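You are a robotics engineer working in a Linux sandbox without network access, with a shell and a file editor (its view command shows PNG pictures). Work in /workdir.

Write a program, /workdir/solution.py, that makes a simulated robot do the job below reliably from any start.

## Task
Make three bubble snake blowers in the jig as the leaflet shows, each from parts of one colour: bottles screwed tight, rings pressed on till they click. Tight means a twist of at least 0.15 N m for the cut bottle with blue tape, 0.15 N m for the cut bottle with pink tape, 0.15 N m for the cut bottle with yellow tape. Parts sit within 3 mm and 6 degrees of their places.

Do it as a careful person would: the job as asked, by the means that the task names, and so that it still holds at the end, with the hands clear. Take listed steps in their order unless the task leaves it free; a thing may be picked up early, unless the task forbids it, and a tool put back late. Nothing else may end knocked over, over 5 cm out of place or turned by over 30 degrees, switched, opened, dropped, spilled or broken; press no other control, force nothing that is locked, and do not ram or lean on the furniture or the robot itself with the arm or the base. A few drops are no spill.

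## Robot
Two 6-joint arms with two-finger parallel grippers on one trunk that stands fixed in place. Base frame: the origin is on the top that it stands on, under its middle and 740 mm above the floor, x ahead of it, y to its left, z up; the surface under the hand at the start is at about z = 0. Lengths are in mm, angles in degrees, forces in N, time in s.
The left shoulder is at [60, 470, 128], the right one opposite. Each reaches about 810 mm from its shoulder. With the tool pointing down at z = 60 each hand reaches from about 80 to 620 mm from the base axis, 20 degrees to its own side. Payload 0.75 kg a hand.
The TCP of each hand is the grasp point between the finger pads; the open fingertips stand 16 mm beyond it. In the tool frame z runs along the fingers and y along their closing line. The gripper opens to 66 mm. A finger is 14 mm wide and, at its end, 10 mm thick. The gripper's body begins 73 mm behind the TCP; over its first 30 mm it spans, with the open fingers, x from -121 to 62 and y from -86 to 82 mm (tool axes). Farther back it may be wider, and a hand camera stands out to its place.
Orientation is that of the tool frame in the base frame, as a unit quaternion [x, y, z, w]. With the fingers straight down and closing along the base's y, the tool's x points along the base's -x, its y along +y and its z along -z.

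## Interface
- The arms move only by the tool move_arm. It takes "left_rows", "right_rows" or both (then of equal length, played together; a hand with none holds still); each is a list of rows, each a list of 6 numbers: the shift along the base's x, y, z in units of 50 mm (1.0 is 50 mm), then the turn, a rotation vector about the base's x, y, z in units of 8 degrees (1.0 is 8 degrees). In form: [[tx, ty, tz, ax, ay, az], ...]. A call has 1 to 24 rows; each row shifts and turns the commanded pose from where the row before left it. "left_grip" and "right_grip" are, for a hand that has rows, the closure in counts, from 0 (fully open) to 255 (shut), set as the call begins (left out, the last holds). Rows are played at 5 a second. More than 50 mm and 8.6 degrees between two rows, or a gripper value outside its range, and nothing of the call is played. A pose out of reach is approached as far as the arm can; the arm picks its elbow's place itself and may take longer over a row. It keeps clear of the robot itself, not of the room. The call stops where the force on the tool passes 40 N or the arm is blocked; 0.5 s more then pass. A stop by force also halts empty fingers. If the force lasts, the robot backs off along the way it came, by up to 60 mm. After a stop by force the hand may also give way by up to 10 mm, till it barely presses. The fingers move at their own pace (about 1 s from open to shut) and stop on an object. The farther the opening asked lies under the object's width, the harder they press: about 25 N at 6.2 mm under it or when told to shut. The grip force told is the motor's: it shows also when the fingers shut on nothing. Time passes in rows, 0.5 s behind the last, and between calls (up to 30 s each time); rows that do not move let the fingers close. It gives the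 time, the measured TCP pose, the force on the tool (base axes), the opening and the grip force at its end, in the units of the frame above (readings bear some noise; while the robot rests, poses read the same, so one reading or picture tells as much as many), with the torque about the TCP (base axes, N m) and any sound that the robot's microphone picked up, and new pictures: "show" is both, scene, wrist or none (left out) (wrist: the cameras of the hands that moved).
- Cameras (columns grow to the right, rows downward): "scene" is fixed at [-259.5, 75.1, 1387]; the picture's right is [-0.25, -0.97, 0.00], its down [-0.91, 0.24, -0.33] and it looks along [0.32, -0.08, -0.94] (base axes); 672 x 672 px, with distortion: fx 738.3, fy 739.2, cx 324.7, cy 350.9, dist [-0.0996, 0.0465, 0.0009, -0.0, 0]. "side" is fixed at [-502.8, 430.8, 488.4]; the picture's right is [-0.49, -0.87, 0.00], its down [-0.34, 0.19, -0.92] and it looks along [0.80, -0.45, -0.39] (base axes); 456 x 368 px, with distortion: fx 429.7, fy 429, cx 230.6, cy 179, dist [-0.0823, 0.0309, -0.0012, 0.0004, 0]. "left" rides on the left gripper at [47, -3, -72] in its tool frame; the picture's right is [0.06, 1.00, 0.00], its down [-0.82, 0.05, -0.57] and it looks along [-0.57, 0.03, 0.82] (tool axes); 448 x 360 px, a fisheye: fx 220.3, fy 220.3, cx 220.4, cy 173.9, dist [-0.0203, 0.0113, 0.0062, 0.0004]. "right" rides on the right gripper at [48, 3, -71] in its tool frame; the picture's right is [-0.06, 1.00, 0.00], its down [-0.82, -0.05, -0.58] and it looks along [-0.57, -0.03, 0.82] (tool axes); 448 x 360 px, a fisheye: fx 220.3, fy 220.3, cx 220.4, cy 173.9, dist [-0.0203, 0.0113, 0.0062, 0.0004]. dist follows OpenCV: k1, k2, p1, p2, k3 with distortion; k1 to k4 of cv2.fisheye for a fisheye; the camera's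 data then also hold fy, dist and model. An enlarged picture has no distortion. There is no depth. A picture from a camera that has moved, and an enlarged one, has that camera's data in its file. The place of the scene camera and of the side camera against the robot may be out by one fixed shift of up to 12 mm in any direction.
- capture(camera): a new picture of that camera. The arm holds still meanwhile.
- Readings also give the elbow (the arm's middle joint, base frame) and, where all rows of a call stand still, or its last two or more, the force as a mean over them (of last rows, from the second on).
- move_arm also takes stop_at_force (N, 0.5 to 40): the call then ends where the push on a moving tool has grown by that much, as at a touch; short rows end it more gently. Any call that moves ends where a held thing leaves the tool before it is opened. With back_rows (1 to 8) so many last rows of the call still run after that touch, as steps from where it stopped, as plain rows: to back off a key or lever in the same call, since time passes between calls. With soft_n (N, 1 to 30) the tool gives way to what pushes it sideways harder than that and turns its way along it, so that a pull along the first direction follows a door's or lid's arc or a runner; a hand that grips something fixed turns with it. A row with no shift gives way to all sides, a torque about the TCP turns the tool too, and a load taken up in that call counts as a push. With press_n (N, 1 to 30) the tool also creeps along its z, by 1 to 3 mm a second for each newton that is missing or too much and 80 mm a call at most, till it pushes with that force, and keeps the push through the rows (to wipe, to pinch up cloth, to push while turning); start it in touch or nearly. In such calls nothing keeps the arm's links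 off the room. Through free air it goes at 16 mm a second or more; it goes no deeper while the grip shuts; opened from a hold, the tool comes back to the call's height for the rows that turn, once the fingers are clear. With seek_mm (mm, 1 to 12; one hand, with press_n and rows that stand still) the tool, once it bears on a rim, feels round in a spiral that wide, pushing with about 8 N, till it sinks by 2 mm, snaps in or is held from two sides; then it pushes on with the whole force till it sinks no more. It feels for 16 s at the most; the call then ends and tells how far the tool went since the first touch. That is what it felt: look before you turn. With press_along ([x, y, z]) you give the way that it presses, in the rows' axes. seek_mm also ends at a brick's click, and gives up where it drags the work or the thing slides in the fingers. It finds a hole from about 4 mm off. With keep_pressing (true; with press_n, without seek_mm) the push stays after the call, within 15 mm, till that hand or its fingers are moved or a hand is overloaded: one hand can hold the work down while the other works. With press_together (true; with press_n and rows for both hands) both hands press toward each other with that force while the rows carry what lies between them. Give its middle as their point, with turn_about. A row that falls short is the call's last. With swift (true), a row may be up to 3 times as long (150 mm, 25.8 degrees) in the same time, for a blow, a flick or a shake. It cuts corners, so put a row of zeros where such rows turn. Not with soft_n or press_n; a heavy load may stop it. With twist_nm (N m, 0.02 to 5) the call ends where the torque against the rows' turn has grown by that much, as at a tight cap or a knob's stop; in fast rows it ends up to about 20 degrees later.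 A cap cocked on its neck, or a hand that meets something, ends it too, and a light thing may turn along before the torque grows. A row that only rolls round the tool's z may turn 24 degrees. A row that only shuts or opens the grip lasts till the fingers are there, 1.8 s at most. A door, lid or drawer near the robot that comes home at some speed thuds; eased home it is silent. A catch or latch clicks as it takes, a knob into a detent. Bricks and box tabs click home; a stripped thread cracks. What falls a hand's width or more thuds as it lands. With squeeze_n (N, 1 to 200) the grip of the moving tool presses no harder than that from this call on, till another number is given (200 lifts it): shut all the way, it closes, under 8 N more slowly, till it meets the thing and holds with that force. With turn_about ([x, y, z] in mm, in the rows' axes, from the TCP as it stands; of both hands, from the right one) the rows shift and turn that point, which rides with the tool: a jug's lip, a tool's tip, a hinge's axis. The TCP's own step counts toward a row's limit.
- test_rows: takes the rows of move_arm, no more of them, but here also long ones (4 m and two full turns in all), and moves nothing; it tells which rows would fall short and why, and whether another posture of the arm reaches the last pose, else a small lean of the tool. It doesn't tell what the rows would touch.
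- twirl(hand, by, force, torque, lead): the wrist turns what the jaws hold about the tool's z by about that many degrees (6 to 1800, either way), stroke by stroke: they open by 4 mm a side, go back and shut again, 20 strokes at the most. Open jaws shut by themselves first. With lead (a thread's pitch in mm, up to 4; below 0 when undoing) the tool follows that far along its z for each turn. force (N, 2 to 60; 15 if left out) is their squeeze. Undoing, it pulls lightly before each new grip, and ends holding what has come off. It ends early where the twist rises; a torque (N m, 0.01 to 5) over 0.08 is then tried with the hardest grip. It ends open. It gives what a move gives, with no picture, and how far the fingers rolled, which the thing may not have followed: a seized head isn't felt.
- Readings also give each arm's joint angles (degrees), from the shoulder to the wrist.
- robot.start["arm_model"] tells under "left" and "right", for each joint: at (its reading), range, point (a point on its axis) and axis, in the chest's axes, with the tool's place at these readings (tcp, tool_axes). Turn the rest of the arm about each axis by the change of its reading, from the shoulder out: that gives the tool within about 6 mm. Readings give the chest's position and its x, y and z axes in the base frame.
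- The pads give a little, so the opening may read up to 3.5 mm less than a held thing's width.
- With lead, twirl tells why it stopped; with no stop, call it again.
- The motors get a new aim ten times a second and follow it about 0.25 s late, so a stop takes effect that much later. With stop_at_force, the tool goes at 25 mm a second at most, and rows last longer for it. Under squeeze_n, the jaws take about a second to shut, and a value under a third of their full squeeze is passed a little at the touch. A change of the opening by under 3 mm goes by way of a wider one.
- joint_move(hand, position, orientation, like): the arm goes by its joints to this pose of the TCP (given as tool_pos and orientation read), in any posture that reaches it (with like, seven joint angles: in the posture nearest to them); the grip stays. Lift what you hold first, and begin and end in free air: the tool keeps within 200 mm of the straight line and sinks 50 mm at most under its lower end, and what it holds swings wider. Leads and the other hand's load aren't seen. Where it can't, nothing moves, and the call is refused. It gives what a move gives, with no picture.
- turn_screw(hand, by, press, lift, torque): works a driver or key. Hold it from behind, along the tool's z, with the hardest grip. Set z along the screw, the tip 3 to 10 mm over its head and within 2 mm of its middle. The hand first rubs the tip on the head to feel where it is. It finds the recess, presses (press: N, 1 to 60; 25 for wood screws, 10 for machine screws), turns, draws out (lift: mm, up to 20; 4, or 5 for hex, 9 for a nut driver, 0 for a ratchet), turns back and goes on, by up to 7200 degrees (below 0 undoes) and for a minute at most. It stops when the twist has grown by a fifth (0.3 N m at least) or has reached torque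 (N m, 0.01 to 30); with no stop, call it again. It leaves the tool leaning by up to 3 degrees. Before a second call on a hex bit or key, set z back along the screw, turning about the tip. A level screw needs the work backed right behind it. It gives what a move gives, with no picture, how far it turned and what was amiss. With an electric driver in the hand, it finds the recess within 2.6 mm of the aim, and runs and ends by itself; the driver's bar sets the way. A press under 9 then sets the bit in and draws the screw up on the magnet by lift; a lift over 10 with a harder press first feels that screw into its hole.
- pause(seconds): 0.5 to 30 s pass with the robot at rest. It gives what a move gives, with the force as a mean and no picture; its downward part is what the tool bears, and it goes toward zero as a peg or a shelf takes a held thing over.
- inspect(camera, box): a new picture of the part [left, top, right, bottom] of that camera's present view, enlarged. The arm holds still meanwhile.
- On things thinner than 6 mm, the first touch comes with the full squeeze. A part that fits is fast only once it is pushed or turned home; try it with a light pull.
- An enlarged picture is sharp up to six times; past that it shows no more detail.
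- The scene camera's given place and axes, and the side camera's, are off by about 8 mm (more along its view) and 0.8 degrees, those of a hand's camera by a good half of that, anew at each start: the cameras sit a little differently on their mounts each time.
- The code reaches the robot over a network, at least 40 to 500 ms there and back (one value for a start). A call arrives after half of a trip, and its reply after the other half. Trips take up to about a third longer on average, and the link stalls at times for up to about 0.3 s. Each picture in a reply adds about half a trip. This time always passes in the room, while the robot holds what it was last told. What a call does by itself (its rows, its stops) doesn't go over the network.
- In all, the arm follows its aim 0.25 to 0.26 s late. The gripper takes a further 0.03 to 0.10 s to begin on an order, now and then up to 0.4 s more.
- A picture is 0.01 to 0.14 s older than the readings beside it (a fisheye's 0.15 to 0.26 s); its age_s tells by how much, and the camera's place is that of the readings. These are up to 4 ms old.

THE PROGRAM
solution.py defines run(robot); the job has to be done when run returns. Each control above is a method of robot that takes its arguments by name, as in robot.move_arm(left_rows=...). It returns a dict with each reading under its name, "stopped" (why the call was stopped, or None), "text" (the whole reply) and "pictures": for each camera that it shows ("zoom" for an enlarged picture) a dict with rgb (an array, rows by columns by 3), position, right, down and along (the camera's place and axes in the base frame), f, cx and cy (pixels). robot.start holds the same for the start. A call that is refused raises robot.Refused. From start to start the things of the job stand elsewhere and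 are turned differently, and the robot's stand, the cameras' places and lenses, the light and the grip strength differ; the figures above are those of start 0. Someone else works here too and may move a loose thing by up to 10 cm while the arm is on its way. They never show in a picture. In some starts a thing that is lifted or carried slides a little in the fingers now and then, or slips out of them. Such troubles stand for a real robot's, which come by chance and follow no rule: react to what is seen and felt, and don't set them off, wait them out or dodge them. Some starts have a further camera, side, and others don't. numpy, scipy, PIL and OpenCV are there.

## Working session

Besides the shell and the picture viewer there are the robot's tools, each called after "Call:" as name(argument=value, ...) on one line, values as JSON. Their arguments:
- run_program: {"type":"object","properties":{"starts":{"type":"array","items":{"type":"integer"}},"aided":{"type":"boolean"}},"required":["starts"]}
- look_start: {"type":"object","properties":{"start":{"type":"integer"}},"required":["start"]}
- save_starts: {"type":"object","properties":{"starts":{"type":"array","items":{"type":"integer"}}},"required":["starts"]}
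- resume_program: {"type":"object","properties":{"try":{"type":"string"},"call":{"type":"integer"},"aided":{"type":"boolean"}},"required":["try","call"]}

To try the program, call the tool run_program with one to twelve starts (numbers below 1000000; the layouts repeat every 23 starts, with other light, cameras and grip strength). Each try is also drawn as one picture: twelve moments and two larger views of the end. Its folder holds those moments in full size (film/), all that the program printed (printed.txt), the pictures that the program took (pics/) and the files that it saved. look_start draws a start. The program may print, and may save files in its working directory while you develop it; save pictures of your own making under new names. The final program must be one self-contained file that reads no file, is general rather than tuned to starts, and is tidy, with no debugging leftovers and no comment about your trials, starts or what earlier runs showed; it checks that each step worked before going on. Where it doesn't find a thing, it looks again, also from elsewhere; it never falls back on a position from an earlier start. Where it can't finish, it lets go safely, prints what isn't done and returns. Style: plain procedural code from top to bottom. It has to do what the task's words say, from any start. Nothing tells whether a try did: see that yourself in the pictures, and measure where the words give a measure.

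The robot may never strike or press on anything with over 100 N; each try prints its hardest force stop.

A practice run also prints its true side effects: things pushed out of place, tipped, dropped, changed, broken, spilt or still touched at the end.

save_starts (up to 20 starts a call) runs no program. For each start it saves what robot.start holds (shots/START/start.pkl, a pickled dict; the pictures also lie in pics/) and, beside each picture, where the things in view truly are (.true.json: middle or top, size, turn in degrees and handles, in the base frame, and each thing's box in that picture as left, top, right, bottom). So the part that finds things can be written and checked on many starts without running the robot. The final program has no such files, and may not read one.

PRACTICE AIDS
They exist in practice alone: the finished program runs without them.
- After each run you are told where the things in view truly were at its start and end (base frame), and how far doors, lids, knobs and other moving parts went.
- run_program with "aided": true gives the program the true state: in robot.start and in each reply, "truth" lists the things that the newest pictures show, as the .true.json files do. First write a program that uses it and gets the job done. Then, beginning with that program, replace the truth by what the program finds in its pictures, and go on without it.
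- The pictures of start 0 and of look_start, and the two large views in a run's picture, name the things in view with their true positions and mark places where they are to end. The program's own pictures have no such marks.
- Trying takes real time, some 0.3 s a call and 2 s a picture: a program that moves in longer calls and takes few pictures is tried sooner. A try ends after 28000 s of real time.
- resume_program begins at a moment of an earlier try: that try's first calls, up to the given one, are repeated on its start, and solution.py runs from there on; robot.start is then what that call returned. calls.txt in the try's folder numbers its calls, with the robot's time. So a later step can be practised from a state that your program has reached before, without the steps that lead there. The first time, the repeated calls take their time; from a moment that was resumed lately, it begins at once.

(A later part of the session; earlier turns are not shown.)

```bash
cd /workdir && cat dev/harness.py sh.sh dev/t1.py dev/t2.py dev/t4.py dev/map.py; ls runs/025_start0 | head -80; df -h . ; nproc; free -g
```

```text
import pickle, time, sys, os, traceback
np.set_printoptions(precision=1, suppress=True, linewidth=220)
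LOG = None; SPY = None
def log(*a):
    global LOG
    LOG = LOG or open('log.txt', 'w')
    _print(*a, file=LOG, flush=True)
_print = print
def print(*a):
    log('PRINT', *a)
    if not str(a[0]).endswith('N m'): _print('%.0fs' % SPY.t, *a)
def show_T(T): return '%s lean %s yaw %.1f' % (T[:3, 3], np.degrees(T[:2, 2]), bearing(T[:2, 0]))
class Spy:
    def __init__(s, robot, n=0):
        global SPY
        s.r, s.n, s.start, s.Refused, s.truth, s.pics, s.t = robot, n, robot.start, robot.Refused, [], 0, 0; SPY = s
    def __getattr__(s, name):
        f = getattr(s.r, name)
        def call(**kw):
            r = f(**kw); s.n += 1
            who = sys._getframe(1); chain = []
            while who and len(chain) < 4 and who.f_code.co_name != 'run':
                if who.f_code.co_name not in ('drive', 'wrapped', 'glide'): chain.append(who.f_code.co_name)
                who = who.f_back
            hands = [h for h in SIDE if h + '_rows' in kw or kw.get('hand') == h]
            args = {k: (len(v) if k.endswith('_rows') and isinstance(v, list) else v) for k, v in kw.items() if v != 'none' and k not in ('hand', 'press_along', 'box')}
            out = ''.join(' | %s F%s Tq%s w%.1f g%.0f' % (np.array(r[h + '_tool_pos']), np.array(r[h + '_contact_force']).round().astype(int), r[h + '_ft_torque'], r[h + '_gripper_width'], r[h + '_grip_force']) for h in hands)
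            more = {k: v for k, v in r.items() if not k.startswith(('left', 'right', 'chest', 'stopped')) and k not in ('t', 'pictures', 'truth', 'text', 'taken') and 'times; it' not in k}
            s.t = r.get('t', s.t); s.pics += len(r.get('pictures') or ())
            log('#%d %.0fs' % (s.n, s.t), '<'.join(chain[:2]), name if name != 'move_arm' else '', ' '.join('%s=%s' % x for x in args.items()), out, 'STOP ' + r['stopped'][:110] if r.get('stopped') else '', more or '')
            if r.get('pictures'): s.truth = r.get('truth') or []
            return r
        return call
def checkpoint(job):
    robot = job['robot']; job['robot'] = None
    for arm in job['arms'].values(): arm['reply'] = {k: v for k, v in arm['reply'].items() if k != 'pictures'}; arm['lens'] = dict(arm['lens'], rgb=None, cache={}, blind=arm['lens']['blind'].astype(np.uint8))
    pickle.dump((job, robot.n), open('ck_%d.pkl' % robot.n, 'wb')); job['robot'] = robot
    log('CHECKPOINT call', robot.n)
def restore(robot, path):
    job, n = pickle.load(open(path, 'rb')); job['robot'] = Spy(robot, n)
    return job
def watch(name, describe, before=None):
    f = globals()[name]
    def wrapped(*a, **k):
        if before: before(*a, **k)
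        r = f(*a, **k); text = describe(r, *a, **k)
        if text: log('   ', text)
        return r
    globals()[name] = wrapped
def pack(view): return dict(view, cache={}, rgb=cv2.imencode('.png', view['rgb'])[1], blind=cv2.imencode('.png', (view['blind'] * 255).astype(np.uint8))[1])
def versus(part, T):
    mid = apply(T, [0, 0, height_of(part[0]) / 2])
    c = [t for t in SPY.truth if part[0] in t['name'] and (part[1] == 'orange' or part[1] in t['name'])]
    if not c: return ''
    t = min(c, key=lambda t: norm(mid - t['centre']))
    return 'TRUE %s tilt %d err %s' % (np.array(t['centre']).astype(int), t['tilt'], mid - t['centre'])
def d_fit(r, views, shape, prior, spread, reach, hidden=None):
    if len(views) == 1 and views[0].get('model') != 'fisheye':
        im = views[0]['rgb'][..., ::-1].copy(); T = r[0]
        P = apply(T, visible_edges(shape, apply(inv(T), eye_of(views[0])), 1.2)[0])
        if hidden: P = P[~hidden(views[0], P)]
        px = project(views[0], P)
        for p, ok in zip(px, shown(views[0], px)):
            if np.abs(p).max() < 2000: cv2.circle(im, (int(p[0] * 16), int(p[1] * 16)), 10, (0, 255, 0) if ok else (0, 0, 255), -1, cv2.LINE_AA, 4)
        name = 'fit%04d' % SPY.n; cv2.imwrite(name + '.jpg', im)
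        part = next((p for p in PARTS if SHAPES[p][0] is shape[0]), None)
        who = sys._getframe(1)
        while who.f_code.co_name in ('wrapped', 'refit'): who = who.f_back
        pickle.dump(dict(view=pack(views[0]), part=part, shape=None if part else shape, prior=prior, spread=spread, reach=reach, T=T, truth=SPY.truth, who=who.f_code.co_name), open(name + '.pkl', 'wb'))
        return '%s %s %s sup %.2f match %.2f moved %s %s -> %s %s' % (name, who.f_code.co_name, '-'.join(part or ['socket']), r[1], overlap(views[0], SHAPES[part], T)[0] if part else 0, T[:3, 3] - prior[:3, 3], rotvec(T[:3, :3] @ prior[:3, :3].T), show_T(T), versus(part, T) if part else '')
watch('fit', d_fit)
watch('settle', lambda r, job, arm, goal, point=(0, 0, 0), within=0: 'settle %s miss %s %s' % (r, apply(tool_of(arm), point) - apply(goal, point), rotvec(tool_of(arm)[:3, :3] @ goal[:3, :3].T)))
watch('plan', lambda r, job, steps: 'PLAN %s at %s cost %.1f %s tilt %.0f socket %s -> %s cpu %.0f' % (r['thing']['part'], show_T(r['thing']['T']), r['cost'], r['arm']['hand'], 180 - lean(r['thing']['T'] @ r['grasp']), r['socket'], show_T(r['goal']), time.process_time()), lambda job, steps: checkpoint(job))
watch('lower', lambda r, job, arm, seat, h: 'lower to %.1f got %.1f off %s' % (h, r, arm['held']['T'][:2, 3] - seat[:2, 3]))
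watch('turn', lambda r, job, arm, seat, *a, **k: 'turn left %.0f twist %.2f off %s' % (roll_left(arm['hand'], arm['q']), twist_of(arm), apply(tool_of(arm), PADS) - seat[:3, 3]))
watch('stands_at', lambda r, job, arm, thing, seat: 'STANDS %s %s' % (r, name_of(thing)))
def d_find(r, views, wanted, known):
    pickle.dump(([pack(v) for v in views], list(wanted), known, r), open('find%04d.pkl' % SPY.n, 'wb'))
    return 'FOUND of %d: ' % len(wanted) + '; '.join('%s %s l%.0f m%.2f' % (name_of(t), centre_of(t).round(), lean(t['T']), t['merit']) for t in r)
watch('find_parts', d_find)
watch('calibrate', lambda r, arms, views: 'calibrated %s %s' % (r, [a['offsets'] for a in arms.values()]))
_run = run
def run(robot):
    try:
        if os.path.exists('/workdir/RESUME'):
            job = restore(robot, open('/workdir/RESUME').read().strip()); assemble(job); go_home(job)
        else: _run(Spy(robot))
    except BaseException:
        log('CRASH', traceback.format_exc()); raise
#!/bin/bash
# compact view of a run's log: sh.sh RUN [all]
if [ -z "$2" ]; then grep -v "^#" runs/$1/log.txt | cut -c1-230; grep "STOP\|sound" runs/$1/log.txt | cut -c1-260; else grep -v "inspect" runs/$1/log.txt | cut -c1-260; fi
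import sys,pickle,json,time; sys.path.insert(0,'/workdir/dev')
from sol import *
np.set_printoptions(precision=1,suppress=True,linewidth=200)
def truth(s):
    out=[]
    for t in json.load(open(f'/workdir/shots/{s%23}/pics/000_scene.true.json'))['things']:
        k=[k for k in PROFILES if k in t['name']]; c=[c for c in SOCKETS if c in t['name']]
        out.append(dict(t,part=(k[0] if k else 'peg',c[0] if c else 'orange')))
    return out
def prep(s,run='009'):
    log=pickle.load(open(f'/workdir/runs/{run}_start{s}/log.pkl','rb'))
    arms={h:dict(hand=h,offsets=np.zeros(6),mount=np.eye(4)) for h in SIDE}; views=[]
    for h,a in arms.items():
        vs=[hand_view(a,r,r['pictures'][h]) for r in log]; find_fingers(a,vs)
        for v in vs: mask_fingers(a,v)
        views+=vs
    n=calibrate(arms,views)
    return log,arms,views,n
if __name__=='__main__':
  for s in map(int,sys.argv[1:]):
    t0=time.time(); log,arms,views,n=prep(s); t1=time.time()-t0; th=truth(s); E=[]
    for v in views:
        for g in sightings(v):
            p=at_height(v,project(v,centre_of(g)),height_of(g['part'][0])/2)
            e=min((p[:2]-t['centre'][:2] for t in th if t['part']==g['part']),key=norm); E.append(e)
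    E=np.array(E); d=norm(E,axis=1)
    print(s,'%.0fs'%t1,n,'bad',(d>15).sum(),'mean',E[d<15].mean(0),'err',np.percentile(d[d<15],[50,90,100]),*[a['offsets'] for a in arms.values()],flush=True)
    for v in views: v['cache']={}
    pickle.dump((log,arms,views),open(f'/workdir/tmp/prep{s}.pkl','wb'))
from t1 import *
def report(s,found,lim=1.15):
    th=truth(s); out=[]; used=[]
    mid=lambda g: apply(g['T'],[0,0,height_of(g['part'][0])/2])
    for t in th:
        if t['part'][0]=='peg': continue
        c=[g for g in found if g['part']==t['part']]
        g=min(c,key=lambda g:norm(mid(g)-t['centre'])) if c else None
        if g is None or norm(mid(g)-t['centre'])>18: out.append(f"MISS {t['part']} {t['centre']} tilt {t['tilt']}"); continue
        used.append(id(g))
        if abs(t['tilt']-lean(g['T']))>5 or g['merit']<lim: out.append(f"{t['part']} err {mid(g)-t['centre']} tilt {t['tilt']}/{lean(g['T']):.0f} merit {g['merit']:.2f} sup {g['support']:.2f} {np.round(g['matches'],2).tolist()}")
    out+=[f"FALSE {g['part']} {mid(g)} tilt {lean(g['T']):.0f} merit {g['merit']:.2f} sup {g['support']:.2f} {np.round(g['matches'],2).tolist()}" for g in found if id(g) not in used]
    return out
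if __name__=='__main__':
  for s in map(int,sys.argv[1:]):
    log,arms,views=pickle.load(open(f'/workdir/tmp/prep{s}.pkl','rb'))
    J,B,L=pickle.load(open(f'/workdir/tmp/furn{s}.pkl','rb'))
    t0=time.time(); found=find_parts(views,PARTS,[])
    print(s,'%.0fs'%(time.time()-t0),*report(s,found,1.05),sep='\n    ',flush=True)
    pickle.dump(found,open(f'/workdir/tmp/found{s}.pkl','wb'))
from t1 import *
import sol
for s in map(int,sys.argv[1:]):
    log,arms,views=pickle.load(open(f'/workdir/tmp/prep{s}.pkl','rb'))
    J,B,L=pickle.load(open(f'/workdir/tmp/furn{s}.pkl','rb'))
    things=[dict(t,socket=None,T=tidied(t['T'])) for t in pickle.load(open(f'/workdir/tmp/found{s}.pkl','rb'))]
    job={'arms':arms,'things':things,'jig':J,'peg board':B,'leaflet':L}; job['furniture']=furniture_skin(job)
    for t in truth(s):
        if t['part'][0]!='peg' and t['part'] in missing(job) and t['part'][0]!='valve':
            things.append(dict(part=t['part'],socket=None,T=shift(*t['centre'][:2],t['foot_top_z'][0]))); print('added',t['part'],t['tilt'])
    for h,a in arms.items(): a.update(q=home_of(h),held=None,width=66)
    out=[]; t0=time.time()
    for k in range(30):
        steps=open_steps(job,SOCKETS)
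        if not steps: break
        try: m=plan(job,steps)
        except RuntimeError as e: out.append('FAIL %s %s'%(e,[(t['part'],t['T'][:3,3],round(lean(t['T']))) for t in things if t['part'][0]==steps[0][0] and not t['socket']])); break
        t=m['thing']; tool=t['T']@m['grasp']
        out.append('%s%s%s:%.0f%s'%(t['part'][0][0],t['part'][1][0],m['arm']['hand'][0].upper(),m['cost'],'' if m['socket'] else '(rest lean%.0f tilt%.0f/%.0f %s->%s)'%(lean(t['T']),180-lean(tool),180-lean(m['goal']@m['grasp']),t['T'][:2,3].round(),m['goal'][:2,3])))
        t.update(T=m['goal'],socket=m['socket'])
    print(s,'%.0fs'%(time.time()-t0),' '.join(out),flush=True)
from t1 import *
COL={'blue':(255,120,0),'pink':(180,80,255),'yellow':(0,200,220),'orange':(0,90,255)}
def draw(job,name,extra=None):
    im=np.full((760,1300,3),255,np.uint8); px=lambda p:(int(650-p[1]),int(700-p[0]))
    for p in job['furniture']: cv2.circle(im,px(p),1,(int(200-min(p[2],200)),)*3,-1)
    for t in job['things']:
        for p in apply(t['T'],SKINS[t['part'][0]][:,:3]): cv2.circle(im,px(p),1,COL[t['part'][1]],-1)
        cv2.putText(im,t['part'][0][0],px(centre_of(t)),0,.5,(0,0,0),1)
    for p in extra if extra is not None else []: cv2.circle(im,px(p),2,(0,160,0),-1)
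    cv2.imwrite(name,im)
def job_of(s):
    log,arms,views=pickle.load(open(f'/workdir/tmp/prep{s}.pkl','rb'))
    J,B,L=pickle.load(open(f'/workdir/tmp/furn{s}.pkl','rb'))
    things=[dict(t,socket=None,T=tidied(t['T'])) for t in pickle.load(open(f'/workdir/tmp/found{s}.pkl','rb'))]
    job={'arms':arms,'things':things,'jig':J,'peg board':B,'leaflet':L}; job['furniture']=furniture_skin(job)
    for h,a in arms.items(): a.update(q=home_of(h),held=None,width=66)
    return job
if __name__=='__main__':
    for s in sys.argv[1:]: draw(job_of(int(s)),f'/workdir/tmp/m{s}.png')
calls.txt
ck_117.pkl
ck_137.pkl
ck_165.pkl
ck_192.pkl
ck_225.pkl
ck_278.pkl
ck_306.pkl
ck_349.pkl
ck_36.pkl
ck_376.pkl
ck_426.pkl
ck_452.pkl
ck_473.pkl
ck_500.pkl
ck_523.pkl
ck_551.pkl
ck_65.pkl
ck_9.pkl
ck_96.pkl
film.png
find0009.pkl
fit0012.jpg
fit0012.pkl
fit0020.jpg
fit0020.pkl
fit0022.jpg
fit0022.pkl
fit0036.jpg
fit0036.pkl
fit0039.jpg
fit0039.pkl
fit0053.jpg
fit0053.pkl
fit0055.jpg
fit0055.pkl
fit0065.jpg
fit0065.pkl
fit0071.jpg
fit0071.pkl
fit0085.jpg
fit0085.pkl
fit0087.jpg
fit0087.pkl
fit0096.jpg
fit0096.pkl
fit0099.jpg
fit0099.pkl
fit0107.jpg
fit0107.pkl
fit0109.jpg
fit0109.pkl
fit0117.jpg
fit0117.pkl
fit0121.jpg
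fit0121.pkl
fit0128.jpg
fit0128.pkl
fit0130.jpg
fit0130.pkl
fit0137.jpg
fit0137.pkl
fit0141.jpg
fit0141.pkl
fit0149.jpg
fit0149.pkl
fit0151.jpg
fit0151.pkl
fit0165.jpg
fit0165.pkl
fit0169.jpg
fit0169.pkl
fit0177.jpg
fit0177.pkl
fit0179.jpg
fit0179.pkl
fit0182.jpg
fit0182.pkl
fit0192.jpg
fit0192.pkl
Filesystem      Size  Used Avail Use% Mounted on
/dev/vda        252G  2.5G   79G   3% /
2
               total        used        free      shared  buff/cache   available
Mem:               3           0           3           0           0           3
Swap:              0           0           0
```

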